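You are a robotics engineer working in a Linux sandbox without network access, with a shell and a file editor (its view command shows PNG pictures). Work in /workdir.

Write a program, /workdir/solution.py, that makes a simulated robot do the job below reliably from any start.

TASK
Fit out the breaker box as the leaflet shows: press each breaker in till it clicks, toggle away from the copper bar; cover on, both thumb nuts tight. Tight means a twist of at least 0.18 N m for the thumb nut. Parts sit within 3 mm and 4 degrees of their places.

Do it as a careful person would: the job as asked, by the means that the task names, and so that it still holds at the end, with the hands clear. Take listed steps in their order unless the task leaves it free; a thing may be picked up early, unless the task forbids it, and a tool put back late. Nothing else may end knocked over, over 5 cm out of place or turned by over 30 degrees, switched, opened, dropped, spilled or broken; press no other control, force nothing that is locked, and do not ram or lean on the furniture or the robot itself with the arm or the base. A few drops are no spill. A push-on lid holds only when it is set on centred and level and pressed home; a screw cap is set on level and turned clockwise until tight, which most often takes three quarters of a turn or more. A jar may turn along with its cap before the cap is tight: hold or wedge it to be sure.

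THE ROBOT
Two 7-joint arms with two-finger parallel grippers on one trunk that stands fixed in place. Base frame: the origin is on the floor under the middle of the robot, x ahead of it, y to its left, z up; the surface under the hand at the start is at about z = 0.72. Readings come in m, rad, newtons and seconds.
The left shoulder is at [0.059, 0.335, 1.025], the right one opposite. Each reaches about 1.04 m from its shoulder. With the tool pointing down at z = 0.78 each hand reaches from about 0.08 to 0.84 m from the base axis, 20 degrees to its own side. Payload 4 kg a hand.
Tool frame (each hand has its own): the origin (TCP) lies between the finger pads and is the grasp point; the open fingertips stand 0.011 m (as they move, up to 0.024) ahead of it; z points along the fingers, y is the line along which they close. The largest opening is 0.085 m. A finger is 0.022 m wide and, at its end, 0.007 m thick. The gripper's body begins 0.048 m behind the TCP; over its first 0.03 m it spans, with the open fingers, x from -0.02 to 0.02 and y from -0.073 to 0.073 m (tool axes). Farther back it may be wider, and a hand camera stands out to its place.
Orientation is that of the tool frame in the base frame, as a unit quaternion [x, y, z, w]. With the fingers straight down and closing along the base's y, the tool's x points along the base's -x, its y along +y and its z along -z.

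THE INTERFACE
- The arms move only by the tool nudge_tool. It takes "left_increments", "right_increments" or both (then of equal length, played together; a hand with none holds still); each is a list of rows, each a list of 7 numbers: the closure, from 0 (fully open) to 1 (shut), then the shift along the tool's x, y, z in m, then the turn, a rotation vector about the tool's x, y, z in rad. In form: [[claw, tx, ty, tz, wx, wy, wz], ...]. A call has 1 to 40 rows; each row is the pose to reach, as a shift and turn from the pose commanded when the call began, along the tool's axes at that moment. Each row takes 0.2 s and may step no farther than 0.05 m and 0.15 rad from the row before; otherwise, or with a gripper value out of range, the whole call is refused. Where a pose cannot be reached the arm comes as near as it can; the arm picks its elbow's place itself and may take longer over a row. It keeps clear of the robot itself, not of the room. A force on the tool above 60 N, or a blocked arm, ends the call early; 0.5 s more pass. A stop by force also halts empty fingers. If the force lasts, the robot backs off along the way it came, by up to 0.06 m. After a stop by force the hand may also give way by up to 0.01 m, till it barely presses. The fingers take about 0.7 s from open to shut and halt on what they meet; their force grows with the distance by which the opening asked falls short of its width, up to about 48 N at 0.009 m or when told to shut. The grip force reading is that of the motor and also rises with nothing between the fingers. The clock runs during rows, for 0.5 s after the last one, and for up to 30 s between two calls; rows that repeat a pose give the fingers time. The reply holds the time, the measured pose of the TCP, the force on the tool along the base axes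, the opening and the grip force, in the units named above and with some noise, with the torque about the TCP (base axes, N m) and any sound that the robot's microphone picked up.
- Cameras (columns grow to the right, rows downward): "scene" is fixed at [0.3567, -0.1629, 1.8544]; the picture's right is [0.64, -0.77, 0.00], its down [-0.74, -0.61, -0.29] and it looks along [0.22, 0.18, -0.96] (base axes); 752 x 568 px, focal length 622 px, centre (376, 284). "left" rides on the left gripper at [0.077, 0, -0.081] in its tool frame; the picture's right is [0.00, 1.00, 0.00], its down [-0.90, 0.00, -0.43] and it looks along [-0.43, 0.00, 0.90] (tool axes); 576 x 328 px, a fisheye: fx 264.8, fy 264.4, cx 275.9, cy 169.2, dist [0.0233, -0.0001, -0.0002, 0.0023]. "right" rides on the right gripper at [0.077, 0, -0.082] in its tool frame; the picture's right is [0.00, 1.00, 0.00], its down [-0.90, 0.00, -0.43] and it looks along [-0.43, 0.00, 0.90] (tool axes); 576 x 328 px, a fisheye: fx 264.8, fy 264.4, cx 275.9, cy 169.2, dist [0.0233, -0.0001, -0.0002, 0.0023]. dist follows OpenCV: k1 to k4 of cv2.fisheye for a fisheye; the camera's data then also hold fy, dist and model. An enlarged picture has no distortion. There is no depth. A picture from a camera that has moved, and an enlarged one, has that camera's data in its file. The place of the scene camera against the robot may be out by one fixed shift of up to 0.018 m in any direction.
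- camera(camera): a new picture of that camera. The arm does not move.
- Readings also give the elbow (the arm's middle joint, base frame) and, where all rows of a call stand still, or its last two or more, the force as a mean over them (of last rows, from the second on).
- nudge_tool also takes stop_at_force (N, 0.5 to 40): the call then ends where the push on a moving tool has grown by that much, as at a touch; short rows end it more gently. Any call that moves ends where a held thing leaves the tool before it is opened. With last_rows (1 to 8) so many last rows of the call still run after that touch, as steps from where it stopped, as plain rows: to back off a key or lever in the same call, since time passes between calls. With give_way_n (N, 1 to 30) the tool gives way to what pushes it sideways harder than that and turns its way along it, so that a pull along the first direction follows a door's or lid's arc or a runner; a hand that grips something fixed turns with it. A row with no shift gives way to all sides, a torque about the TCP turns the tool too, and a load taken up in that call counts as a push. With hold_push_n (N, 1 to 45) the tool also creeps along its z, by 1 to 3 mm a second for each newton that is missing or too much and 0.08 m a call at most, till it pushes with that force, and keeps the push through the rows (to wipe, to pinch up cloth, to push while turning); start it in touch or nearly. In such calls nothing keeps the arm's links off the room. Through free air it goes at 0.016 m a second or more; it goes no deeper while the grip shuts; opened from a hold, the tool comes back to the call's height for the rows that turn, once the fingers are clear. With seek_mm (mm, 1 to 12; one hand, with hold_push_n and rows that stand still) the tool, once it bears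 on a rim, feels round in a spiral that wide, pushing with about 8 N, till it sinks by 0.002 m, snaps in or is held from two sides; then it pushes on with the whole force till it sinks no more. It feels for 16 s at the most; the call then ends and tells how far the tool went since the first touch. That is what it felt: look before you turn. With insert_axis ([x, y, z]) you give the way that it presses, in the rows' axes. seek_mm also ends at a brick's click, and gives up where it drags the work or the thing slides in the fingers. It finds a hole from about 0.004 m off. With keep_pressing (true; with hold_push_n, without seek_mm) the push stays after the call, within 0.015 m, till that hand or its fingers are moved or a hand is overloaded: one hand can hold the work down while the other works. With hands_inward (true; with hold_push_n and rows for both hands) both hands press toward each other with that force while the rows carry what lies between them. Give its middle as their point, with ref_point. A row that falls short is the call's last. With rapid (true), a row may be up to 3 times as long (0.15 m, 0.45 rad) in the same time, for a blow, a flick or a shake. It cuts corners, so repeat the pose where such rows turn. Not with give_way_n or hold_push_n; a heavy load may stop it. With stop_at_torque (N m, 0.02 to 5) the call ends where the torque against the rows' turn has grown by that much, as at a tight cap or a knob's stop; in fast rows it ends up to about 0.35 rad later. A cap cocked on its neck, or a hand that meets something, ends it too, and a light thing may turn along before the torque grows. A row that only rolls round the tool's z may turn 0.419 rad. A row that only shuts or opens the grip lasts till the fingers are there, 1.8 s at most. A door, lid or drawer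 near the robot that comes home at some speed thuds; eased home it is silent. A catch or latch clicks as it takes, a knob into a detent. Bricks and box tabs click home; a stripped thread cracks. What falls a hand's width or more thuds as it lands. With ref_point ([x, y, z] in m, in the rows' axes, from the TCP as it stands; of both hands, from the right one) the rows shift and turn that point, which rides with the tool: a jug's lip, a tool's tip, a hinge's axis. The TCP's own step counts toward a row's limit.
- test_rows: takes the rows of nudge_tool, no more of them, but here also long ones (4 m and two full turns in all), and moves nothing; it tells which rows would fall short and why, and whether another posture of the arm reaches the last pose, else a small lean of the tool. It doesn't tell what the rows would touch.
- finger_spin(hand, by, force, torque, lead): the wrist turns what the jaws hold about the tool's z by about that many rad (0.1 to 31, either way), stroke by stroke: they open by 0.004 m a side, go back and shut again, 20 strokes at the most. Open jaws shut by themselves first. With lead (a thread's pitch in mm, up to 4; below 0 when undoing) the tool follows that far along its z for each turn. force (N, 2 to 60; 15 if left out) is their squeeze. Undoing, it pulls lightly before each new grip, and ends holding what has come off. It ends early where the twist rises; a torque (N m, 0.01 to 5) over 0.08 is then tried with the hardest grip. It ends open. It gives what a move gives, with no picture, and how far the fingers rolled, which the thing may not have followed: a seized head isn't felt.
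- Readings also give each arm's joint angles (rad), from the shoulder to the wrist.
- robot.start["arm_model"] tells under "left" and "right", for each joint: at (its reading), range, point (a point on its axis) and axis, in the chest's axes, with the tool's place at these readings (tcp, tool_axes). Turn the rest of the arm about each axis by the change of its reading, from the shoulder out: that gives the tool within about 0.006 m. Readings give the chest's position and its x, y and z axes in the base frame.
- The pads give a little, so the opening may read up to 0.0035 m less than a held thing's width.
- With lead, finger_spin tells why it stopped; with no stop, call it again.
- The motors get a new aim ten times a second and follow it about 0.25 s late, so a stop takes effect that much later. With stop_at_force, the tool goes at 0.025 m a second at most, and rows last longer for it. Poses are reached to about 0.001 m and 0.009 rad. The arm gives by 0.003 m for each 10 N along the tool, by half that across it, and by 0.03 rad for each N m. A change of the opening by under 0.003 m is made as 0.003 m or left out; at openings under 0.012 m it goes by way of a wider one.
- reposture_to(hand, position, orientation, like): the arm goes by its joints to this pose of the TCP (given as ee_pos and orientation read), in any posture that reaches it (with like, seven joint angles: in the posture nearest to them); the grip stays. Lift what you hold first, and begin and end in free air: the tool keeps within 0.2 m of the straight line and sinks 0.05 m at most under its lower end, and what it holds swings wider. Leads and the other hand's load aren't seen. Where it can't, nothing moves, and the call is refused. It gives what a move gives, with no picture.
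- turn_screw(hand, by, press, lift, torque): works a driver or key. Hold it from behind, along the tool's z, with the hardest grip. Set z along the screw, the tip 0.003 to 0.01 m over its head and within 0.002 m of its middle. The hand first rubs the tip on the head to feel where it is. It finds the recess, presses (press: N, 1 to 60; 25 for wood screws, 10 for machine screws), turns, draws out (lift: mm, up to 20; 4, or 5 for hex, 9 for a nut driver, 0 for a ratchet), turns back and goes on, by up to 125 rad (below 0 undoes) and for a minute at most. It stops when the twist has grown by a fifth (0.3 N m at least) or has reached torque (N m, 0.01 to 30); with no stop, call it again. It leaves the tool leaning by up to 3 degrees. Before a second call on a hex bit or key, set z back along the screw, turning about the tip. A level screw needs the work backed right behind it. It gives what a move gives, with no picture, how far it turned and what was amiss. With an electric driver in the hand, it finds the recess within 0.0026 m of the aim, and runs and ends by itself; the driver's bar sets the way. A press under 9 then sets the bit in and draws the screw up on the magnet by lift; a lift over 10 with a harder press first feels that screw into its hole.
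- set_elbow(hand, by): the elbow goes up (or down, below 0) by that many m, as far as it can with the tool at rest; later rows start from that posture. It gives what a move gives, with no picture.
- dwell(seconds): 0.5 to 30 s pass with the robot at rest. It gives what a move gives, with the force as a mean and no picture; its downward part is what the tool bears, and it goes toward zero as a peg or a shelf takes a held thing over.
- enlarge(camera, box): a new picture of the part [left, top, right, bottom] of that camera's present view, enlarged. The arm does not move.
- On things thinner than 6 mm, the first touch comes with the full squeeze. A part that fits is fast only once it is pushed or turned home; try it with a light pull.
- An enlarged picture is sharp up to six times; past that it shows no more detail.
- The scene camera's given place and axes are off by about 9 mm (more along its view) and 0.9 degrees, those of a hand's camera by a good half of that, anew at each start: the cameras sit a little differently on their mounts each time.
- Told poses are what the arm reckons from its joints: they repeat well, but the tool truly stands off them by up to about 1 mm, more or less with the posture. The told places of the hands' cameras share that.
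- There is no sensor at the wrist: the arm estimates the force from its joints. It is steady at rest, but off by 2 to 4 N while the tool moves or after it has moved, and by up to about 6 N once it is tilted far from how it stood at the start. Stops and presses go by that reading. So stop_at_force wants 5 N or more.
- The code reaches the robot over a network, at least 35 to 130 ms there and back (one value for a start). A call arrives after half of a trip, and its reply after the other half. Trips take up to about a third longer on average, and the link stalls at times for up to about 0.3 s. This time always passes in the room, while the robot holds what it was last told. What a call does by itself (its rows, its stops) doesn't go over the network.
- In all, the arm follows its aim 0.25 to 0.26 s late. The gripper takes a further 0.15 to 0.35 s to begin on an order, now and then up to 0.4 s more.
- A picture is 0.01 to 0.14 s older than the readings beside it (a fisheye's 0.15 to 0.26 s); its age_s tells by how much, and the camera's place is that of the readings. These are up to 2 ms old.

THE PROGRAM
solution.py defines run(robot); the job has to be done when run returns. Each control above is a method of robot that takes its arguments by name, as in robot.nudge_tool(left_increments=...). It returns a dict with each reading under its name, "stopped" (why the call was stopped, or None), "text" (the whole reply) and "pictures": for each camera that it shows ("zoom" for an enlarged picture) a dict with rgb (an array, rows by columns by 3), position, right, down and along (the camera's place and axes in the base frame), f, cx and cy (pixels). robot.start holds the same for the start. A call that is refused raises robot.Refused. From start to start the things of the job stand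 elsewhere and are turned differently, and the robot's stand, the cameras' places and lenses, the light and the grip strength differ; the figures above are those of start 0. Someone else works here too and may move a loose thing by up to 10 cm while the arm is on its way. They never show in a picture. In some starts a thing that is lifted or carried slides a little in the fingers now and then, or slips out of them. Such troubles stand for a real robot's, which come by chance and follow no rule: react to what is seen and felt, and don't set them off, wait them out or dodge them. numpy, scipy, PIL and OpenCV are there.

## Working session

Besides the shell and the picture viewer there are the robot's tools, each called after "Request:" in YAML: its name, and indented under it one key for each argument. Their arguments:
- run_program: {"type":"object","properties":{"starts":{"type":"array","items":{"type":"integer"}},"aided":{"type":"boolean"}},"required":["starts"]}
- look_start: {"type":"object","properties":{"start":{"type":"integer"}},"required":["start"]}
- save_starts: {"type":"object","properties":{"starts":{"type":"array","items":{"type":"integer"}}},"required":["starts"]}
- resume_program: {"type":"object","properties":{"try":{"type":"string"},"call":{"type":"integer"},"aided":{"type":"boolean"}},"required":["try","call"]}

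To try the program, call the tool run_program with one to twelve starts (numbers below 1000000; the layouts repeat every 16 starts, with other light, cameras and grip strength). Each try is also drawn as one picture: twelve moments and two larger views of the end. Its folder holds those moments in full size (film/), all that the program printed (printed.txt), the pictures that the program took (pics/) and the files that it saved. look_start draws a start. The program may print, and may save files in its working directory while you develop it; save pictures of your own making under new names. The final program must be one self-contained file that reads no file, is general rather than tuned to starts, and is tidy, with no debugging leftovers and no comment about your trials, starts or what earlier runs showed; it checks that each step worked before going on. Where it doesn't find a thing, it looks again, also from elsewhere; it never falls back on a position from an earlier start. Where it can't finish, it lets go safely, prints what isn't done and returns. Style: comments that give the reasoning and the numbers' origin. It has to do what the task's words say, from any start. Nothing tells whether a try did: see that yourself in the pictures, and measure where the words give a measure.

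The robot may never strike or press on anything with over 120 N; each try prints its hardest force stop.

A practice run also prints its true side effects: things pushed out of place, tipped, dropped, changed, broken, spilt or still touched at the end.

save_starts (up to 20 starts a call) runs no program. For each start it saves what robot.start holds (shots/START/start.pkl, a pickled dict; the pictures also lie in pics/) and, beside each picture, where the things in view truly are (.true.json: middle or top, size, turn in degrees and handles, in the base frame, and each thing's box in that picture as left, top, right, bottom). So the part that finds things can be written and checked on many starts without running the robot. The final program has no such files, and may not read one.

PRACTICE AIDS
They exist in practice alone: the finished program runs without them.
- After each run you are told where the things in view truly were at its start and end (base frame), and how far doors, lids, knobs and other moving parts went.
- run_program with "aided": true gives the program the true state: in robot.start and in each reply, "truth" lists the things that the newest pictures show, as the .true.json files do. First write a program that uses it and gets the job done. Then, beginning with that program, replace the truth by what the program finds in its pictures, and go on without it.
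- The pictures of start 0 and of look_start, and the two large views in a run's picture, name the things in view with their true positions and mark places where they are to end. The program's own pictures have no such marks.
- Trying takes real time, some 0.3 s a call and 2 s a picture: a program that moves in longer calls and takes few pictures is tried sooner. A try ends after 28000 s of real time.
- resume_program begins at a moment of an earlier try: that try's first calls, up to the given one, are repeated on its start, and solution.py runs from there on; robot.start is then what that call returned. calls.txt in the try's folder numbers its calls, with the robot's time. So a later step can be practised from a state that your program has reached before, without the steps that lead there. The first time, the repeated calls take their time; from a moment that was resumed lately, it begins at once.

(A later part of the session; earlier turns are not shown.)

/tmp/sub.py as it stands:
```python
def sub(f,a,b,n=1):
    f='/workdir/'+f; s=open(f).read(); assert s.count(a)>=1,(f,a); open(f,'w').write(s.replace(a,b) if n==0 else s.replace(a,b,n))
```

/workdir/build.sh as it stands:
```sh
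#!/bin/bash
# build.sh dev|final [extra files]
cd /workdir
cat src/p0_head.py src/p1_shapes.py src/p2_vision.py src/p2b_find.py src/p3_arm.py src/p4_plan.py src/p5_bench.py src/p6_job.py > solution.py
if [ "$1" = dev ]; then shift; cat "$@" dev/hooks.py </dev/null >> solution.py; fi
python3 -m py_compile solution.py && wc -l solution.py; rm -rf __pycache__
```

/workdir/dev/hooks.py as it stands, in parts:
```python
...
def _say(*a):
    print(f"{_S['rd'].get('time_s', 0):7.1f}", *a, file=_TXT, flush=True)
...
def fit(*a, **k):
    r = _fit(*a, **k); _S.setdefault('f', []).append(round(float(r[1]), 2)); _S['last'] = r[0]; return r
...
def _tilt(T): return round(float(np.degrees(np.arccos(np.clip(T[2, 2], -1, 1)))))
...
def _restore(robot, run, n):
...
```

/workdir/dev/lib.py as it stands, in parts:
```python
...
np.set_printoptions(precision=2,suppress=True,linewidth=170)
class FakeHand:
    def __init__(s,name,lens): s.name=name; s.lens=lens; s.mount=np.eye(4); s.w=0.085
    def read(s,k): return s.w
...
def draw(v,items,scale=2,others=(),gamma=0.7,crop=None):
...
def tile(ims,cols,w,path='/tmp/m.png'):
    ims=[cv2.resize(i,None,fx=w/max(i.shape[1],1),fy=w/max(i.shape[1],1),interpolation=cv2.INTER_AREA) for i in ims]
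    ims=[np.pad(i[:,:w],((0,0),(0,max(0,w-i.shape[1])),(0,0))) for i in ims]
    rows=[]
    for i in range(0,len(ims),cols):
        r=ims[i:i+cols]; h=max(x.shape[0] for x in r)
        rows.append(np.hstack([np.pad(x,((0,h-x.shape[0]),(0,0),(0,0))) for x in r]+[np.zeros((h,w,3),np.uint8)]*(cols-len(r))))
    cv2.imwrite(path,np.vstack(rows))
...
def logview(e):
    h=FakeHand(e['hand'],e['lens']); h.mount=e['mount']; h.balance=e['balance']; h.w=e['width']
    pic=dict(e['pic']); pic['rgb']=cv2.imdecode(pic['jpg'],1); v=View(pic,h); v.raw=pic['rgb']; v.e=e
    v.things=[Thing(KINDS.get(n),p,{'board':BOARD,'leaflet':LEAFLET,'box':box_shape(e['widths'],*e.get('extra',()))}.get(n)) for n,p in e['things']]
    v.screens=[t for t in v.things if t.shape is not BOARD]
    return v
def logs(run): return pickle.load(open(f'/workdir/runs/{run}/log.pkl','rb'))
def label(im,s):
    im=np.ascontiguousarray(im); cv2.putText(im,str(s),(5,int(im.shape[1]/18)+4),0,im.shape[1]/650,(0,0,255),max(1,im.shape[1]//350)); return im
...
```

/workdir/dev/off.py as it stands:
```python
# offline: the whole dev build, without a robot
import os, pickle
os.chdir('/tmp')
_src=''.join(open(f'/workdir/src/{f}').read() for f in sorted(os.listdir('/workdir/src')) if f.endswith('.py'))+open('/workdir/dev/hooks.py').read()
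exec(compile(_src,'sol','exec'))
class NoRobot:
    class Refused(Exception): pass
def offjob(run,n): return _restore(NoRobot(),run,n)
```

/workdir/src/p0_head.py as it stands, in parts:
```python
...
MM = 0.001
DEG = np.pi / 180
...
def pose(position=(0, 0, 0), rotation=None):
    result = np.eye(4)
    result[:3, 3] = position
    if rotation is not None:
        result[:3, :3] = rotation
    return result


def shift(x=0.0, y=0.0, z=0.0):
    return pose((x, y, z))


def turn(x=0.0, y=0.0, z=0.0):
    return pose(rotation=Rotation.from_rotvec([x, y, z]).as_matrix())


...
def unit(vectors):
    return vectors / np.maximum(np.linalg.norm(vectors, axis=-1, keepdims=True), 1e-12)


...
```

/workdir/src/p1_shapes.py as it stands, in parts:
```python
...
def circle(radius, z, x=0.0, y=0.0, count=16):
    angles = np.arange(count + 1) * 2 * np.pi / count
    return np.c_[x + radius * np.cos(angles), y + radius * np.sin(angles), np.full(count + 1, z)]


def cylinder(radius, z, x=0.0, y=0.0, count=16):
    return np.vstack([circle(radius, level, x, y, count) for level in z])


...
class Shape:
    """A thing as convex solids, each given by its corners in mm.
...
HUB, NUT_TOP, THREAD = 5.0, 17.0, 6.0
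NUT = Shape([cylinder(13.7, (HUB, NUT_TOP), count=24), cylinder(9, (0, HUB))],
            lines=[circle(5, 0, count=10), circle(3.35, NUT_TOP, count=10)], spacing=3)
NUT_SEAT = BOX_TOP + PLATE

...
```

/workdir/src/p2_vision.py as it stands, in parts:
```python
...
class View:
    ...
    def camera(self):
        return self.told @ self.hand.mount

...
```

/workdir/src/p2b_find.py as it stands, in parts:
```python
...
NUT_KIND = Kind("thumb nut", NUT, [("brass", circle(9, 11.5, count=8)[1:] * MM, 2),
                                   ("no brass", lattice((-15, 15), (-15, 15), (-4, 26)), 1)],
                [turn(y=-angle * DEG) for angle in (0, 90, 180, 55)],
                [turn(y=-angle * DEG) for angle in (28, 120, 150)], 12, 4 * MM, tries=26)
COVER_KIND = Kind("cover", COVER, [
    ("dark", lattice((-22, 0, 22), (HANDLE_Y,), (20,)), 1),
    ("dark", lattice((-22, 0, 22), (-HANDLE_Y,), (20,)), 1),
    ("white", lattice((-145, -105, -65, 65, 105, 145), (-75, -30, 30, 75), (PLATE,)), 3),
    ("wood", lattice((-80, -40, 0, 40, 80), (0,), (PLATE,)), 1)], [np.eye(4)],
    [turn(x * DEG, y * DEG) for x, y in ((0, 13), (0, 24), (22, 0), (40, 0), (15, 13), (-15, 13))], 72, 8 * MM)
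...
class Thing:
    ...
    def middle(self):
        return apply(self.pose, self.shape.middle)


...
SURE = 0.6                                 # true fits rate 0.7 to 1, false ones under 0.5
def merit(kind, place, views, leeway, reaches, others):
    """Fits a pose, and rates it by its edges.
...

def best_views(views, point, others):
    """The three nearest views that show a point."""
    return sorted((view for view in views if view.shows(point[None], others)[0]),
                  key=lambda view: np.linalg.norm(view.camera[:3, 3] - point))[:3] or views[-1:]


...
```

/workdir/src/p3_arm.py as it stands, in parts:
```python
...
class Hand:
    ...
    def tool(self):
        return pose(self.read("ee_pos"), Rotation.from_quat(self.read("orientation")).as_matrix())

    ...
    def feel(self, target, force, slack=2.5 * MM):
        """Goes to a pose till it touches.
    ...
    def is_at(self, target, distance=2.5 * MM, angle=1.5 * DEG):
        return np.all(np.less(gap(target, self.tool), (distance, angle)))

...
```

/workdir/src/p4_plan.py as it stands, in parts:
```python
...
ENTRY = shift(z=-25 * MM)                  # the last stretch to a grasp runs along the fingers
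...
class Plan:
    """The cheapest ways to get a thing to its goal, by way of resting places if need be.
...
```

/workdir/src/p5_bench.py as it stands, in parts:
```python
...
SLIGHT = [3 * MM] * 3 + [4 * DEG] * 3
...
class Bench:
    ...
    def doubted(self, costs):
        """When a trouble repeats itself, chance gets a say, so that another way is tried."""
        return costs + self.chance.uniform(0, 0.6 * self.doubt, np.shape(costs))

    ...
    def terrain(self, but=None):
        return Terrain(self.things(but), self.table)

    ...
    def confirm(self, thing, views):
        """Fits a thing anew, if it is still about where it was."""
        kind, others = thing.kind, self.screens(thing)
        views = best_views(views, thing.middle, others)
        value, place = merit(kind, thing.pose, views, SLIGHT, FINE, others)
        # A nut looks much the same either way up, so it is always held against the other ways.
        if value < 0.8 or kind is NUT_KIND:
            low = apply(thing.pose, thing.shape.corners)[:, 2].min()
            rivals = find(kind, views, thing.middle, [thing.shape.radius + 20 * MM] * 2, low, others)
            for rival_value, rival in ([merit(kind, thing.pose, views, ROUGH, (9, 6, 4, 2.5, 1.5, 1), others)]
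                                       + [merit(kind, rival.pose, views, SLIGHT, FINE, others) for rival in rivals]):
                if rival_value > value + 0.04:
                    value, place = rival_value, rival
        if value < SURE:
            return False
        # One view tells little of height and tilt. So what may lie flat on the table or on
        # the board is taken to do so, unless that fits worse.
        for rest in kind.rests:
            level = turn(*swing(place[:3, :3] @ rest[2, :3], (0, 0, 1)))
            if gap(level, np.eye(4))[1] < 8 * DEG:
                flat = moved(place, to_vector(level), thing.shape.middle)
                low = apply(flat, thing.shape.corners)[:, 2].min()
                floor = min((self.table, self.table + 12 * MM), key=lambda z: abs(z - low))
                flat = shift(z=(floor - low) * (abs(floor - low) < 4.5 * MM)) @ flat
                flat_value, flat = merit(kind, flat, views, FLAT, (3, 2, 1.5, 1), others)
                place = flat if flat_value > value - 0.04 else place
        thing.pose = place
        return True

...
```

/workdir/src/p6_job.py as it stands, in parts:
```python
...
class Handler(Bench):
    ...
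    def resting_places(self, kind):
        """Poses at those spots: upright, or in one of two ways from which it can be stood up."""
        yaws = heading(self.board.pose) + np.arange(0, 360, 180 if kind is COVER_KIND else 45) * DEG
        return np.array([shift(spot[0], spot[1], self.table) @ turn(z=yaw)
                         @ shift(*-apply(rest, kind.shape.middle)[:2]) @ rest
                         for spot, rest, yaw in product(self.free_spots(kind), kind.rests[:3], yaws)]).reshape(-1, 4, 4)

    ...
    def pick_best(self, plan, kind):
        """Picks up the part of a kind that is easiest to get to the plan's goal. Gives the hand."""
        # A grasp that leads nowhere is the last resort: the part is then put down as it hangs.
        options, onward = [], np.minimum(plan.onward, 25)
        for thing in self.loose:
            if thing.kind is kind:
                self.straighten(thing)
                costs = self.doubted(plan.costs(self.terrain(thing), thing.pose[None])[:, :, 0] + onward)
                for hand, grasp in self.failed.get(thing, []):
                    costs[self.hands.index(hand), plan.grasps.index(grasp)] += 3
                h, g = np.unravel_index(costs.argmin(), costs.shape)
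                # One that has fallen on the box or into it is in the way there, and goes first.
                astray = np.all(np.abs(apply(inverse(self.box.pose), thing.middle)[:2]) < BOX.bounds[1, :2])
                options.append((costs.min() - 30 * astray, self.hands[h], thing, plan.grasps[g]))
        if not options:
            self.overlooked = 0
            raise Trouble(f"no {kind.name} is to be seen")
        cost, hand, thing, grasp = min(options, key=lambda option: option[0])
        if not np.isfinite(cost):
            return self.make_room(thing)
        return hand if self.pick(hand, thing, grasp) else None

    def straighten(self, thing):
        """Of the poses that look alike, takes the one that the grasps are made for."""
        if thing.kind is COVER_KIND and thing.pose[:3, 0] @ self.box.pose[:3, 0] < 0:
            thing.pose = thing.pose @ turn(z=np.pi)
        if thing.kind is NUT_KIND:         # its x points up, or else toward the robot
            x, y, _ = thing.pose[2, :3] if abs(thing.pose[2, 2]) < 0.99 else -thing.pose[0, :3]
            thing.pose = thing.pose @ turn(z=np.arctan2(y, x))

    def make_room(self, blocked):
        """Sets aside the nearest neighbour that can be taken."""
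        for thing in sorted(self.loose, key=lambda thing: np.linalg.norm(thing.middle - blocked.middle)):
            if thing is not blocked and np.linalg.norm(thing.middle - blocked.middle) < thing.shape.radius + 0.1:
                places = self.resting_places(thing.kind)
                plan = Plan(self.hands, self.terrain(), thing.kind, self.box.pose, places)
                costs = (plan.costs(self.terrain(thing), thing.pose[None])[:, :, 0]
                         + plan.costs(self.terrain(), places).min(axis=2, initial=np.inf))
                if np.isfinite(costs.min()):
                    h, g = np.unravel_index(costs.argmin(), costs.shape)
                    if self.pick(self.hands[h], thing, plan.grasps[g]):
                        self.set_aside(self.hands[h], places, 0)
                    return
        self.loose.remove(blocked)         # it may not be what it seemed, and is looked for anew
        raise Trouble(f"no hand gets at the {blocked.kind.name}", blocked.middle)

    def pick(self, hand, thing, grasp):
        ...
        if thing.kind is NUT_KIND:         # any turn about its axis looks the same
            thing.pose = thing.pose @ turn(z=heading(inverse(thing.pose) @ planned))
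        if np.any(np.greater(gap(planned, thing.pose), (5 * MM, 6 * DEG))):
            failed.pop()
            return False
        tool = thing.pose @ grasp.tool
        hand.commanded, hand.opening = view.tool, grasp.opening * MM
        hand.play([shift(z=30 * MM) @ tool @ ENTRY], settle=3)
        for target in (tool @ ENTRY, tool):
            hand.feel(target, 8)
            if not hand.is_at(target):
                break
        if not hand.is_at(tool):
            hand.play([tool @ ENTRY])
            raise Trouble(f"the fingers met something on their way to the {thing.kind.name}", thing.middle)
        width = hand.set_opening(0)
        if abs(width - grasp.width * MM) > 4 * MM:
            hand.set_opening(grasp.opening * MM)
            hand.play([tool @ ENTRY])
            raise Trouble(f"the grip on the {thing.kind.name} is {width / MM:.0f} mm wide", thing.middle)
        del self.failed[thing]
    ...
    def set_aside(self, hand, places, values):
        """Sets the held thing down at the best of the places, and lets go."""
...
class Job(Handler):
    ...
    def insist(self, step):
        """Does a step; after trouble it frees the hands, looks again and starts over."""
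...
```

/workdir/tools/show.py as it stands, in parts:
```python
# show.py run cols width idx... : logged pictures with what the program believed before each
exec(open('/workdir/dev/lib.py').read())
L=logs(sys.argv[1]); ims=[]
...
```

```bash
cd /workdir && cat > /tmp/e6.py <<'E'
exec(open('/tmp/sub.py').read())
sub('src/p1_shapes.py','''NUT = Shape([cylinder(13.7, (HUB, NUT_TOP), count=24), cylinder(9, (0, HUB))],
            lines=[circle(5, 0, count=10), circle(3.35, NUT_TOP, count=10)], spacing=3)
''','''NUT_SOLIDS = [cylinder(13.7, (HUB, NUT_TOP), count=24), cylinder(9, (0, HUB))]
NUT = Shape(NUT_SOLIDS, lines=[circle(5, 0, count=10), circle(3.35, NUT_TOP, count=10)], spacing=3)
# The hole is countersunk at the hub's end, where the thread starts, and plain at the other.
COUNTERSINK, BORE = (Shape(plain=NUT_SOLIDS, lines=[rim], spacing=1.5) for rim in (circle(5, 0), circle(3.35, NUT_TOP)))
''')
sub('src/p2b_find.py','''def best_views(''','''def right_way_up(nut, view):
    """A nut's pose, turned over about its disc if a close view shows that face of it."""
    over, sight = shift(z=(HUB + NUT_TOP) * MM) @ turn(x=np.pi), view.camera[:3, 3] - nut[:3, 3]
    facing = nut[:3, 2] @ unit(sight)
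    plain = nut if facing > 0 else nut @ over
    bore, sink = (fit(rim, place, [view], [0.3 * MM] * 3 + [0.1 * DEG] * 3, (1, 1))[1]
                  for rim, place in ((BORE, plain), (COUNTERSINK, plain @ over)))
    if abs(facing) < 0.5 or view.focal[0] * MM / np.linalg.norm(sight) < 2 or max(bore, sink) < 0.6:
        return nut
    # The bore's edge shows from both sides, the countersink's rates 0.5 at most on the wrong one.
    return plain if bore > sink + 0.25 else plain @ over


def best_views(''')
sub('src/p5_bench.py','''        if value < SURE:
            return False
        # One view''','''        if value < SURE:
            return False
        if kind is NUT_KIND:
            place = right_way_up(place, views[0])
            value = merit(kind, place, views, SLIGHT, (1,), others)[0]
        # One view''')
sub('src/p5_bench.py','''        # A nut looks much the same either way up, so it is always held against the other ways.
''','''        # A nut looks much the same in many poses, so it is always held against the others.
''')
E
python3 /tmp/e6.py; cat > /tmp/t15.py <<'E'
exec(open('/workdir/dev/off.py').read())
src=open('/workdir/dev/lib.py').read(); exec(src[src.index('class FakeHand'):])
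job=offjob('018_start17',567)
for run,idx in (('018_start17',(5,9,20,24,28,40,52)),('015_start17',(5,8,11,26,29))):
  L=logs(run)
  for i in idx:
    v=logview(L[i]); t=min((t for t in v.things if t.kind is NUT_KIND),key=lambda t:np.linalg.norm(t.middle-v.camera[:3,3]))
    job.loose=[t]; o=[]
    for k in range(2):
        r=job.confirm(t,[v]); o+=[r,(t.middle*1e3).round(1),_tilt(t.pose)]
    print(run,i,*o)
E
python3 /tmp/t15.py
```

```text
018_start17 5 True [620.5 204.2 816. ] 90 True [620.5 204.2 816.1] 90
018_start17 9 True [ 435.8 -113.2  728.7] 180 True [ 435.8 -113.2  728.7] 180
018_start17 20 True [417.2 -27.4 728.5] 180 True [417.2 -27.4 728.5] 180
018_start17 24 True [384.2  39.2 728.5] 180 True [384.2  39.2 728.4] 180
018_start17 28 True [385.  -20.1 728.6] 180 True [385.  -20.1 728.6] 180
018_start17 40 True [ 383.5 -140.4  728.6] 180 True [ 383.6 -140.4  728.6] 180
018_start17 52 True [733.3 -72.4 740.5] 0 True [733.3 -72.4 740.5] 0
015_start17 5 True [ 765.  -210.   740.8] 0 True [ 765.  -210.   740.8] 0
015_start17 8 True [ 381.3 -142.   728.6] 0 True [ 381.3 -142.   728.6] 0
015_start17 11 True [ 328.2 -110.3  728.6] 0 True [ 328.2 -110.3  728.6] 0
015_start17 26 True [732.8 -72.1 740.4] 0 True [732.8 -72.1 740.4] 0
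015_start17 29 True [383.6 -81.9 728.6] 0 True [383.6 -81.9 728.6] 0
```

```bash
cd /workdir && cat > /tmp/x4.py <<'E'
def _test(robot):
    job = _restore(robot, "018_start17", 567)
    other = max(job.loose, key=lambda t: t.middle[0]); job.loose.remove(other); job.fixed.append(other); job.wanted = [NUT_KIND]
    job.tighten = lambda nut: (_ for _ in ()).throw(SystemExit)
    try: job.insist(job.steps[0][1])
    except SystemExit: pass
E
./build.sh dev /tmp/x4.py; cat > tools/brief.sh <<'E'
#!/bin/bash
# brief.sh RUN [pattern] : the main events of a run
grep -E "${2:-PICK|TROUBLE|STOCK |UNWIND|FAST|ON STUD|Error|PUT_DOWN|MAKE_ROOM|END}" /workdir/runs/$1/log.txt | grep -v TAKE_STOCK | cut -c1-${3:-150} | sed 's/  */ /g'
E
chmod +x tools/brief.sh
```

```text
2016 solution.py
```

Request:
resume_program:
  try: "018_start17"
  call: 567
  aided: true

```text
start 17: the program ran to its end; ended at 1254 s after 33 calls; force stops 0; side effects: none; picture: runs/019_start17/film.png
truly, at the start (base frame, m): breaker cover middle [0.595, -0.26, 0.753], turned -90.0 degrees; double breaker middle [0.829, 0.3, 0.751], turned -5.0 degrees; ground-fault breaker middle [0.541, 0.533, 0.742], turned 90.0 degrees; single breaker middle [0.741, 0.49, 0.744], turned 162.0 degrees; single breaker middle [0.744, 0.289, 0.744], turned 122.0 degrees; ground-fault breaker middle [0.684, 0.404, 0.744], turned 92.0 degrees; single breaker middle [0.648, 0.327, 0.744], turned 128.0 degrees; single breaker middle [0.459, 0.257, 0.74], turned -180.0 degrees; thumb nut middle [0.734, -0.071, 0.74], turned -94.0 degrees; thumb nut middle [0.765, -0.21, 0.74], turned 83.0 degrees; breaker box middle [0.595, 0.08, 0.771], turned -90.0 degrees; breaker box kit board middle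 [0.64, 0.04, 0.73], turned -90.0 degrees
truly, at the end (base frame, m): breaker cover middle [0.596, 0.08, 0.811], turned -90.0 degrees; double breaker middle [0.597, 0.157, 0.782], turned -90.0 degrees; ground-fault breaker middle [0.596, 0.043, 0.782], turned -90.0 degrees; single breaker middle [0.596, 0.017, 0.782], turned -91.0 degrees; single breaker middle [0.596, 0.068, 0.782], turned -91.0 degrees; ground-fault breaker middle [0.596, 0.119, 0.782], turned -90.0 degrees; single breaker middle [0.596, 0.094, 0.782], turned -90.0 degrees; single breaker middle [0.596, -0.008, 0.782], turned -90.0 degrees; thumb nut middle [0.734, -0.071, 0.74], turned -94.0 degrees; thumb nut middle [0.597, 0.21, 0.815], turned 12.0 degrees; breaker box middle [0.596, 0.081, 0.771], turned -90.0 degrees; breaker box kit board middle [0.64, 0.04, 0.73], turned -90.0 degrees; breaker box leaflet middle [0.902, 0.04, 0.853], turned -90.0 degrees
```

```bash
cd /workdir && tools/brief.sh 019_start17 "PICK|TROUBLE|STOCK |UNWIND|FAST|ON STUD|Error|PUT_DOWN|MAKE_ROOM|END|confirm|hold T|hold F" | head -60
```

```text
 0.0 PICK left thumb nut [ 435.8 -112.9 723.5] tilt 0 width 26 final True fwd [ 0. 0. -1.] tooltilt 0
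 1202.9 confirm thumb nut False 0.0 2 [0.0, 0.0] [ 0. 0. 0. -0. -0. 0.]
 1208.5 confirm thumb nut True 0.97 65 [0.97, 0.97] [ 0. -0. 0. -0.1 0. 0. ]
 1208.5 STOCK [('thu', [367, -132, 728], 0)] missing []
 1208.5 PICK left thumb nut [ 367.2 -132.3 728.4] tilt 0 width 26 final True fwd [ 0. 0. -1.] tooltilt 0
 1216.3 confirm thumb nut True 0.96 46 [0.96, 0.96] [-0.5 0.5 0.3 0. -0. -0.1]
 1226.5 hold True 1.0 1.0 1 [-0.3 -0.1 0.1 -0. -0.3 -0. ]
 1230.7 hold True 0.99 0.99 1 [-0.6 -0.1 0.5 -0. -0.5 -0. ]
 1232.1 hold True 0.99 0.99 1 [-0.5 -0.1 0.3 -0. -0.8 -0. ]
 1245.3 FAST True
 1253.8 ON STUD [1.0, 1.0, 1.0] [ 0.6 0.6 5.7 -0. 0. -0. ]
 1253.8 END cpu 12.180894471
```

```bash
cd /workdir && cat > /tmp/x4.py <<'E'
def _flip(job):
    for _ in range(6):
        if job.loose[0].pose[2, 2] < -0.9: return
        places = job.resting_places(NUT_KIND); plan = Plan(job.hands, job.terrain(), NUT_KIND, job.box.pose, places)
        costs = plan.costs(job.terrain(), places); goal = places[:, 2, 2] < -0.9; value = np.where(goal, 0, np.inf)
        for _ in range(4):
            plan.onward = np.min(costs + value, axis=2); value = np.where(goal, 0, 4 + np.min(costs + plan.onward[:, :, None], axis=(0, 1)))
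        hand = job.pick_best(plan, NUT_KIND)
        if hand: job.set_aside(hand, places, value)
def _test(robot):
    job = _restore(robot, "018_start17", 567)
    other = max(job.loose, key=lambda t: t.middle[0]); job.loose.remove(other); job.fixed.append(other); job.wanted = [NUT_KIND]
    job.insist(lambda: _flip(job)); _say('FAST ---- flipped')
    job.tighten = lambda nut: (_ for _ in ()).throw(SystemExit)
    try: job.insist(job.steps[0][1])
    except SystemExit: pass
E
./build.sh dev /tmp/x4.py
```

```text
2026 solution.py
```

Request:
resume_program:
  try: "018_start17"
  call: 567
  aided: true

```text
start 17: the program ran to its end; ended at 1954 s after 315 calls; force stops 0; side effects: none; picture: runs/020_start17/film.png
truly, at the start (base frame, m): breaker cover middle [0.595, -0.26, 0.753], turned -90.0 degrees; double breaker middle [0.829, 0.3, 0.751], turned -5.0 degrees; ground-fault breaker middle [0.541, 0.533, 0.742], turned 90.0 degrees; single breaker middle [0.741, 0.49, 0.744], turned 162.0 degrees; single breaker middle [0.744, 0.289, 0.744], turned 122.0 degrees; ground-fault breaker middle [0.684, 0.404, 0.744], turned 92.0 degrees; single breaker middle [0.648, 0.327, 0.744], turned 128.0 degrees; single breaker middle [0.459, 0.257, 0.74], turned -180.0 degrees; thumb nut middle [0.734, -0.071, 0.74], turned -94.0 degrees; thumb nut middle [0.765, -0.21, 0.74], turned 83.0 degrees; breaker box middle [0.595, 0.08, 0.771], turned -90.0 degrees; breaker box kit board middle [0.64, 0.04, 0.73], turned -90.0 degrees
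truly, at the end (base frame, m): breaker cover middle [0.596, 0.08, 0.811], turned -90.0 degrees; double breaker middle [0.596, 0.157, 0.782], turned -90.0 degrees; ground-fault breaker middle [0.596, 0.043, 0.782], turned -90.0 degrees; single breaker middle [0.596, 0.018, 0.782], turned -91.0 degrees; single breaker middle [0.596, 0.068, 0.782], turned -90.0 degrees; ground-fault breaker middle [0.596, 0.119, 0.782], turned -90.0 degrees; single breaker middle [0.596, 0.094, 0.782], turned -90.0 degrees; single breaker middle [0.596, -0.008, 0.782], turned -90.0 degrees; thumb nut middle [0.734, -0.071, 0.74], turned -94.0 degrees; thumb nut middle [0.596, 0.21, 0.815], turned -54.0 degrees; breaker box middle [0.596, 0.081, 0.771], turned -90.0 degrees; breaker box kit board middle [0.64, 0.04, 0.73], turned -90.0 degrees; breaker box leaflet middle [0.902, 0.04, 0.853], turned -90.0 degrees
Trouble: the thumb nut slipped in the right hand.
Trouble: the thumb nut slipped in the right hand.
Trouble: the thumb nut slipped in the left hand.
Trouble: the thumb nut slipped in the left hand.
```

```bash
cd /workdir && tools/brief.sh 020_start17 "PICK|TROUBLE|STOCK |UNWIND|FAST|ON STUD|Error|PUT_DOWN|MAKE_ROOM|END|confirm|hold T|hold F" | head -70
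```

```text
 0.0 PICK left thumb nut [ 435.8 -112.9 723.5] tilt 0 width 26 final True fwd [ 0. 0. -1.] tooltilt 0
 1207.3 confirm thumb nut False 0.0 2 [0.0, 0.0] [ 0. 0. 0. -0. -0. 0.]
 1213.8 confirm thumb nut True 0.97 63 [0.97, 0.97] [ 0.3 0. 0.4 -0.3 -0.5 -0. ]
 1213.8 STOCK [('thu', [367, -133, 728], 0)] missing []
 1213.8 PICK left thumb nut [ 366.7 -133.1 727.5] tilt 0 width 26 final True fwd [ 0. 0. -1.] tooltilt 0
 1226.1 confirm thumb nut True 0.96 64 [0.96, 0.96] [-0.8 -0.8 0.9 -0. 0. -0.3]
 1236.2 hold True 1.0 1.0 1 [-0. -0. 0.4 -0. -0.1 -0. ]
 1241.2 hold True 0.98 0.98 1 [-0. -0.1 0.4 -0. -0.1 -0. ]
 1246.6 PICK left thumb nut [384.3 -80.5 728.4] tilt 0 width 26 final True fwd [ 0. 0. -1.] tooltilt 0
 1260.7 confirm thumb nut True 0.95 71 [0.95, 0.95] [ 0.5 2. 0.1 0. -0. -0.3]
 1271.0 hold True 0.99 0.99 1 [-0.1 -0.1 0.2 -0. -0.3 -0. ]
 1279.1 hold True 1.0 1.0 1 [-0.1 -0.1 0.2 0. -0.2 0. ]
 1284.5 PICK right thumb nut [384.5 -20.5 728.4] tilt 0 width 26 final True fwd [ 0. 0. -1.] tooltilt 0
 1301.9 confirm thumb nut True 0.97 57 [0.97, 0.97] [ 1. 0.3 0.2 -0. 0. 0.3]
 1312.0 hold True 1.0 1.0 1 [-0.4 -0. -0.1 0. -0. -0. ]
 1315.8 hold True 0.97 0.97 1 [-0.4 -0. -0.1 -0. -0.1 -0. ]
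 1321.2 PICK right thumb nut [384.9 159.5 728.4] tilt 0 width 26 final True fwd [ 0. 0. -1.] tooltilt 0
 1332.8 confirm thumb nut True 0.94 65 [0.94, 0.93] [ 0.1 0.1 0.2 -0. -0. 0.1]
 1343.3 TROUBLE in mind_load ('the thumb nut slipped in the right hand',) [384.5 161.2 753.3]
 1354.1 confirm thumb nut True 0.97 100 [0.97, 0.97] [ 0.1 -0.4 0.1 -1.3 -0.3 -0. ]
 1354.1 STOCK [('thu', [385, 160, 728], 0)] missing []
 1354.1 PICK right thumb nut [385.3 160.3 728.3] tilt 0 width 26 final True fwd [ 0. 0. -1.] tooltilt 0
 1365.4 confirm thumb nut True 0.95 46 [0.95, 0.95] [-0. 0. 0.4 0. -0. 0.4]
 1375.5 hold True 1.0 1.0 1 [-0.1 -0. -0.5 0. 0.2 -0. ]
 1380.5 hold True 0.99 0.99 1 [-0. -0. -0.5 0. 0.1 0. ]
 1385.9 PICK right thumb nut [384.5 -20.5 728.4] tilt 0 width 26 final True fwd [ 0. 0. -1.] tooltilt 0
 1398.0 confirm thumb nut True 0.96 69 [0.96, 0.97] [-0.2 -0.1 0.2 -0. 0. 0.1]
 1407.8 hold True 1.0 1.0 1 [-0.6 -0. 0.1 0. 0.2 -0. ]
 1411.6 hold True 0.98 0.98 1 [-0.5 -0. 0.1 0. -0. 0. ]
 1417.1 PICK right thumb nut [384.9 159.5 728.4] tilt 0 width 26 final True fwd [ 0. 0. -1.] tooltilt 0
 1428.4 confirm thumb nut True 0.96 65 [0.96, 0.96] [-0.3 0.4 0.2 -0. -0. 0.4]
 1438.6 hold True 1.0 1.0 1 [-0.2 -0. -0.3 0. 0.4 -0. ]
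 1443.7 hold True 0.99 0.99 1 [-0.1 -0. -0.3 0. 0. 0. ]
 1449.0 PICK right thumb nut [384.5 -20.5 728.4] tilt 0 width 26 final True fwd [ 0. 0. -1.] tooltilt 0
 1461.3 confirm thumb nut True 0.93 87 [0.93, 0.93] [ 1.1 0.4 0.1 -0. 0. -0.1]
 1471.7 hold True 1.0 1.0 1 [-0.5 -0. -0.5 -0. 0.3 0. ]
 1475.4 TROUBLE in mind_load ('the thumb nut slipped in the right hand',) [383.6 98.5 756.8]
 1488.7 confirm thumb nut True 0.97 65 [0.97, 0.97] [-0.3 0.5 -0.1 2.2 1.1 0.1]
 1488.7 STOCK [('thu', [384, 70, 729], 0)] missing []
 1488.7 PICK left thumb nut [383.6 70.1 728.5] tilt 0 width 26 final True fwd [ 0. 0. -1.] tooltilt 0
 1509.1 confirm thumb nut True 0.96 65 [0.96, 0.96] [-0.3 0.7 0.1 -0. -0. -0.3]
 1518.7 hold True 1.0 1.0 1 [-0.1 -0. 0.4 0. -0.1 0. ]
 1522.5 hold True 1.0 1.0 1 [-0.1 -0.1 0.6 0. -0.5 0. ]
 1527.9 PICK left thumb nut [ 384.2 -140.5 728.4] tilt 0 width 26 final True fwd [ 0. 0. -1.] tooltilt 0
 1538.8 confirm thumb nut True 0.99 64 [0.99, 0.99] [ 0.3 0.4 0.1 0. -0. 0.2]
 1548.6 hold True 1.0 1.0 1 [-0.2 -0. -0.2 -0. 0.3 -0. ]
 1553.8 hold True 1.0 1.0 1 [-0.3 -0.1 -0.1 0. 0.5 -0. ]
 1559.7 PICK left thumb nut [384.3 -80.5 728.4] tilt 0 width 26 final True fwd [ 0. 0. -1.] tooltilt 0
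 1570.7 confirm thumb nut True 0.94 53 [0.94, 0.94] [ 0.2 0.5 0.1 -0. 0. 0.2]
 1580.2 hold True 0.99 0.99 1 [ 0.1 -0. -0.1 0. 0.1 -0. ]
 1585.5 TROUBLE in mind_load ('the thumb nut slipped in the left hand',) [385.5 -27.8 755.6]
 1604.0 confirm thumb nut True 0.93 70 [0.93, 0.87] [-0.1 -0.1 0. 0.1 -0.1 -0.2]
 1604.0 STOCK [('thu', [374, -48, 735], 89)] missing []
 1604.0 PICK left thumb nut [374.2 -48.1 735.1] tilt 89 width 26 final False fwd [-0.7 0. 0.7] tooltilt 46
 1623.0 confirm thumb nut True 0.91 56 [0.9, 0.9] [-1.1 0.7 -0.9 0.3 -1.4 0. ]
 1633.2 hold True 0.86 0.86 1 [-2.1 -0. 1.9 -0. 7.1 0. ]
 1635.2 hold True 0.83 0.83 1 [-2.3 -0. 2.1 -0. 7.1 0. ]
 1640.6 PICK left thumb nut [ 384.2 -140.5 733.6] tilt 90 width 26 final False fwd [-0.7 0. 0.7] tooltilt 45
 1649.5 confirm thumb nut True 0.75 62 [0.8, 0.88] [ 0. -0.3 -3.1 -0.9 0. 0. ]
 1659.8 hold True 0.87 0.87 1 [-2.9 -0. 2.1 -0. 7.2 0. ]
 1661.8 hold True 0.83 0.83 1 [-3.1 -0. 2.4 -0. 7. 0. ]
 1667.3 PICK left thumb nut [384.5 -20.5 733.6] tilt 90 width 26 final False fwd [-0.7 0. 0.7] tooltilt 45
 1676.7 confirm thumb nut True 0.81 39 [0.9, 0.89] [ 0.1 -0.2 -3.5 -0.2 0. 0. ]
 1686.2 hold True 0.83 0.83 1 [-2.5 -0.1 2.3 0. 7.3 -0. ]
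 1688.6 TROUBLE in mind_load ('the thumb nut slipped in the left hand',) [384. 39.6 760.1]
 1700.8 confirm thumb nut True 0.96 75 [0.96, 0.97] [-0.3 0.4 0.1 2.1 1.4 -0. ]
 1700.8 STOCK [('thu', [415, 28, 728], 0)] missing []
 1700.8 PICK right thumb nut [414.7 27.9 728.1] tilt 0 width 26 final True fwd [ 0. 0. -1.] tooltilt 0
 1720.6 confirm thumb nut True 0.95 53 [0.95, 0.95] [ 0.1 0.5 0.7 -0. -0. 0.4]
 1730.3 hold True 1.0 1.0 1 [-0.5 -0. -0.2 -0. 0.3 0. ]
```

```bash
cd /workdir && grep -E "pic " runs/020_start17/log.txt | awk '$1>1620 && $1<1690 {print $1,$4,$6}' | tr '\n' ';'; cat > /tmp/t16.py <<'E'
exec(open('/workdir/dev/lib.py').read())
SLIGHT = [3 * MM] * 3 + [4 * DEG] * 3
L=logs('020_start17'); ims=[]
import re
idx=[int(l.split()[3]) for l in open('runs/020_start17/log.txt') if ' pic ' in l and 1620<float(l.split()[0])<1665]
for i in idx:
    e=L[i]; v=logview(e)
    P=v.tool@e['hold'] if e['load'] else min((t for t in v.things if t.kind is NUT_KIND),key=lambda t:t.middle[0]).pose
    Q,s=fit(NUT,P,[v],SLIGHT,(5,4,3,2,1.5,1,1))
    ims.append(label(draw(v,[(NUT,P),(NUT,Q)],scale=2,crop=50),f'{i} {s:.2f}'))
tile(ims,3,380)
E
python3 /tmp/t16.py
```

```text
1623.0 38 pick;1633.2 39 check_hold;1635.2 40 check_hold;1649.5 41 pick;1659.8 42 check_hold;1661.8 43 check_hold;1676.7 44 pick;1686.2 45 check_hold;
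```

View /tmp/m.png

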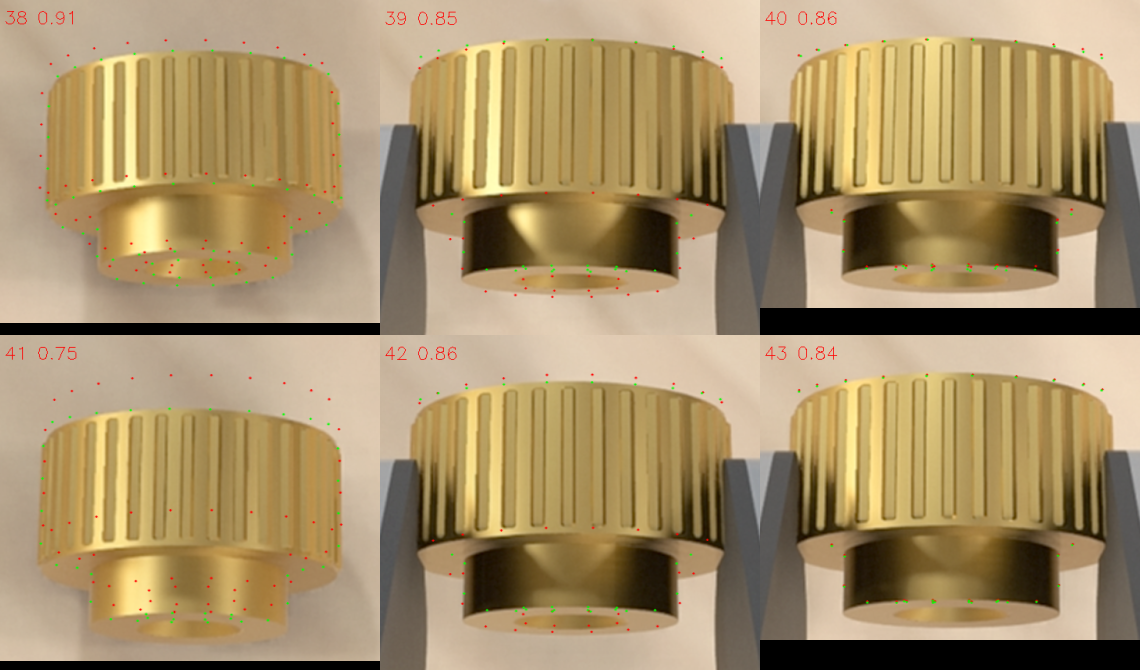

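```bash
cd /workdir && cat > /tmp/e7.py <<'E'
exec(open('/tmp/sub.py').read())
sub('src/p6_job.py','''                self.straighten(thing)
                costs = self.doubted(plan.costs(self.terrain(thing), thing.pose[None])[:, :, 0] + onward)
''','''                costs = self.doubted(self.pick_costs(plan, thing, onward))
''')
s=open('src/p6_job.py').read()
a=s.index('    def straighten('); b=s.index('    def make_room(')
s=s[:a]+'''    def pick_costs(self, plan, thing, onward):
        """What each hand and grasp costs. Of the poses that look alike, the thing is given the best."""
        place, yaws = thing.pose, [0]
        if thing.kind is COVER_KIND:
            yaws = [np.pi * (place[:3, 0] @ self.box.pose[:3, 0] < 0)]
        if thing.kind is NUT_KIND:         # at its resting places, its x points up
            on_face = abs(place[2, 2]) > 0.98
            yaws = np.arange(12) * 30 * DEG if on_face else [np.arctan2(place[2, 1], place[2, 0])]
        places = np.array([place @ turn(z=yaw) for yaw in yaws])
        costs = plan.costs(self.terrain(thing), places) + onward[:, :, None]
        best = costs.min(axis=(0, 1)).argmin()
        thing.pose = places[best]
        return costs[:, :, best]

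'''+s[b:]
open('src/p6_job.py','w').write(s)
sub('src/p6_job.py','''                costs = (plan.costs(self.terrain(thing), thing.pose[None])[:, :, 0]
                         + plan.costs(self.terrain(), places).min(axis=2, initial=np.inf))
''','''                costs = self.pick_costs(plan, thing, plan.costs(self.terrain(), places).min(axis=2, initial=np.inf))
''')
E
python3 /tmp/e7.py; ./build.sh dev /tmp/x4.py
```

```text
2030 solution.py
```

Request:
resume_program:
  try: "018_start17"
  call: 567
  aided: true

```text
start 17: the program ran to its end; ended at 1532 s after 139 calls; force stops 0; side effects: none; picture: runs/021_start17/film.png
truly, at the start (base frame, m): breaker cover middle [0.595, -0.26, 0.753], turned -90.0 degrees; double breaker middle [0.829, 0.3, 0.751], turned -5.0 degrees; ground-fault breaker middle [0.541, 0.533, 0.742], turned 90.0 degrees; single breaker middle [0.741, 0.49, 0.744], turned 162.0 degrees; single breaker middle [0.744, 0.289, 0.744], turned 122.0 degrees; ground-fault breaker middle [0.684, 0.404, 0.744], turned 92.0 degrees; single breaker middle [0.648, 0.327, 0.744], turned 128.0 degrees; single breaker middle [0.459, 0.257, 0.74], turned -180.0 degrees; thumb nut middle [0.734, -0.071, 0.74], turned -94.0 degrees; thumb nut middle [0.765, -0.21, 0.74], turned 83.0 degrees; breaker box middle [0.595, 0.08, 0.771], turned -90.0 degrees; breaker box kit board middle [0.64, 0.04, 0.73], turned -90.0 degrees
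truly, at the end (base frame, m): breaker cover middle [0.596, 0.08, 0.811], turned -90.0 degrees; double breaker middle [0.596, 0.157, 0.782], turned -90.0 degrees; ground-fault breaker middle [0.596, 0.043, 0.782], turned -90.0 degrees; single breaker middle [0.596, 0.017, 0.782], turned -91.0 degrees; single breaker middle [0.596, 0.068, 0.782], turned -91.0 degrees; ground-fault breaker middle [0.596, 0.119, 0.782], turned -90.0 degrees; single breaker middle [0.596, 0.094, 0.782], turned -90.0 degrees; single breaker middle [0.596, -0.008, 0.782], turned -90.0 degrees; thumb nut middle [0.734, -0.071, 0.74], turned -94.0 degrees; thumb nut middle [0.597, 0.21, 0.815], turned 110.0 degrees; breaker box middle [0.596, 0.081, 0.771], turned -90.0 degrees; breaker box kit board middle [0.64, 0.04, 0.73], turned -90.0 degrees; breaker box leaflet middle [0.902, 0.04, 0.853], turned -90.0 degrees
Trouble: the fingers met something on their way to the thumb nut.
Trouble: the thumb nut slipped in the left hand.
```

```bash
cd /workdir && tools/brief.sh 021_start17 | head -40
```

```text
 0.0 PICK left thumb nut [ 435.8 -112.9 723.5] tilt 0 width 26 final True fwd [ 0. 0. -1.] tooltilt 0
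 1225.0 STOCK [('thu', [368, -132, 730], 0)] missing []
 1225.0 PICK right thumb nut [ 368.4 -132.2 729.6] tilt 0 width 26 final False fwd [-0.8 -0. -0.6] tooltilt 55
 1266.8 PICK left thumb nut [384.5 -20.5 733.6] tilt 90 width 26 final False fwd [-0.8 0. 0.6] tooltilt 35
 1285.0 PICK right thumb nut [365.1 -38.9 733.7] tilt 90 width 26 final False fwd [-0.6 0. 0.8] tooltilt 55
 1325.0 FAST ---- flipped
 1325.0 PICK left thumb nut [384.6 39.5 728.4] tilt 180 width 26 final False fwd [-0.7 0. 0.7] tooltilt 45
 1360.1 PICK left thumb nut [384.9 159.5 733.6] tilt 90 width 26 final False fwd [-0.9 0. 0.3] tooltilt 20
 1370.2 TROUBLE in pick ('the fingers met something on their way to the thumb nut',) [384.3 158.1 733.6]
 1383.1 STOCK [('thu', [385, 158, 733], 90)] missing []
 1383.1 PICK left thumb nut [384.7 158.5 733. ] tilt 90 width 26 final False fwd [-0.6 -0. -0.8] tooltilt 55
 1402.7 UNWIND left [386.4 180.4 781.1] [-0.592, 0.995, -0.393, 2.171, -1.028, 0.663, 2.92]
 1419.3 PICK left thumb nut [384.3 -80.5 728.4] tilt 0 width 26 final True fwd [ 0. 0. -1.] tooltilt 0
 1442.0 TROUBLE in mind_load ('the thumb nut slipped in the left hand',) [384.1 -80.4 757.4]
 1453.7 STOCK [('thu', [373, -83, 731], 50)] missing []
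 1453.7 PICK left thumb nut [373.5 -82.7 731.4] tilt 50 width 26 final False fwd [-0.7 -0. -0.7] tooltilt 5
 1483.9 PICK left thumb nut [384.5 -20.5 728.4] tilt 0 width 26 final True fwd [ 0. 0. -1.] tooltilt 0
 1522.2 FAST True
 1531.7 ON STUD [1.0, 1.0, 1.0] [ 0.6 0.2 6.2 0. 0. -0. ]
 1531.7 END cpu 67.17118858
```

```bash
cd /workdir && awk '$1>1355 && $1<1404' runs/021_start17/log.txt | cut -c1-170 | sed 's/  */ /g'
```

```text
 1356.7 #625 nudge_ l {'stop_at_force': 6} p [385. 139.8 748.1] F [-1.2 1.1 5.4] w 26.4 
 1356.7 lower -> 1.7 in box [ -70.2 -211.2 1.9 0.4 -89.8 0.6]
 1360.1 PICK left thumb nut [384.9 159.5 733.6] tilt 90 width 26 final False fwd [-0.9 0. 0.3] tooltilt 20
 1365.5 #629 pic 13 l pick g
 1365.5 confirm thumb nut True 0.94 58 [0.94, 0.94] [-0. -0.7 -1.4 -1.1 -0. 0. ]
 1369.4 #631 nudge_ l {'stop_at_force': 8} p [384.6 146. 775.1] F [0.9 2.9 1.9] w 40.5 
 1370.2 TROUBLE in pick ('the fingers met something on their way to the thumb nut',) [384.3 158.1 733.6]
 1370.2 FREE_HANDS 44.7
 1376.8 #633 nudge_ l {'stop_at_force': 20} p [385.1 145.1 920.4] F [ 0.1 1.3 -0.3] w 40.5 
 1376.8 TAKE_STOCK 44.7
 1380.6 #635 pic 14 l look_at look_round
 1383.1 #637 pic 15 l look_at look_round
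 1383.1 box True 0.7 0.71 5 [-0.3 0.6 -0. 1.3]
 1383.1 confirm thumb nut True 0.92 35 [0.92, 0.92] [-0.6 0.3 0.4 -0.3 0. -0. ]
 1383.1 STOCK [('thu', [385, 158, 733], 90)] missing []
 1383.1 SNAP 637 the left thumb nut
 1383.1 START_NUT 45.6
 1383.1 PICK left thumb nut [384.7 158.5 733. ] tilt 90 width 26 final False fwd [-0.6 -0. -0.8] tooltilt 55
 1392.7 #639 pic 16 l pick g
 1392.7 confirm thumb nut True 0.95 61 [0.95, 0.94] [ 0.7 1. 1.5 0.8 -0. -0. ]
 1397.0 #641 nudge_ l {'stop_at_force': 8} p [387. 200.8 760.3] F [ 0.1 -0.4 2.2] w 40.5 
 1398.9 #642 nudge_ l {'stop_at_force': 8} p [386.4 180.7 745.8] F [0.4 0.2 1.1] w 40.5 
 1402.7 #644 nudge_ l {'stop_at_force': 20} p [386.4 180.4 781.1] F [ 1.6 -1.5 -0.2] w 26.4 
 1402.7 #645 pic 17 l check_hold g
 1402.7 hold True 0.98 0.98 1 [-0.1 -0. 0.8 0. 0.7 -0. ]
 1402.7 SET_ASIDE 50.0
 1402.7 UNWIND left [386.4 180.4 781.1] [-0.592, 0.995, -0.393, 2.171, -1.028, 0.663, 2.92]
```

```bash
cd /workdir && cat > /tmp/e8.py <<'E'
exec(open('/tmp/sub.py').read())
sub('src/p6_job.py','''        for target in (tool @ ENTRY, tool):
            hand.feel(target, 8)
            if not hand.is_at(target):
                break
''','''        if not hand.feel(tool @ ENTRY, 8)["stopped"]:
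            hand.feel(tool, 8)
''')
E
python3 /tmp/e8.py; ./build.sh dev; rm -rf runs/*/pics
```

```text
2012 solution.py
```

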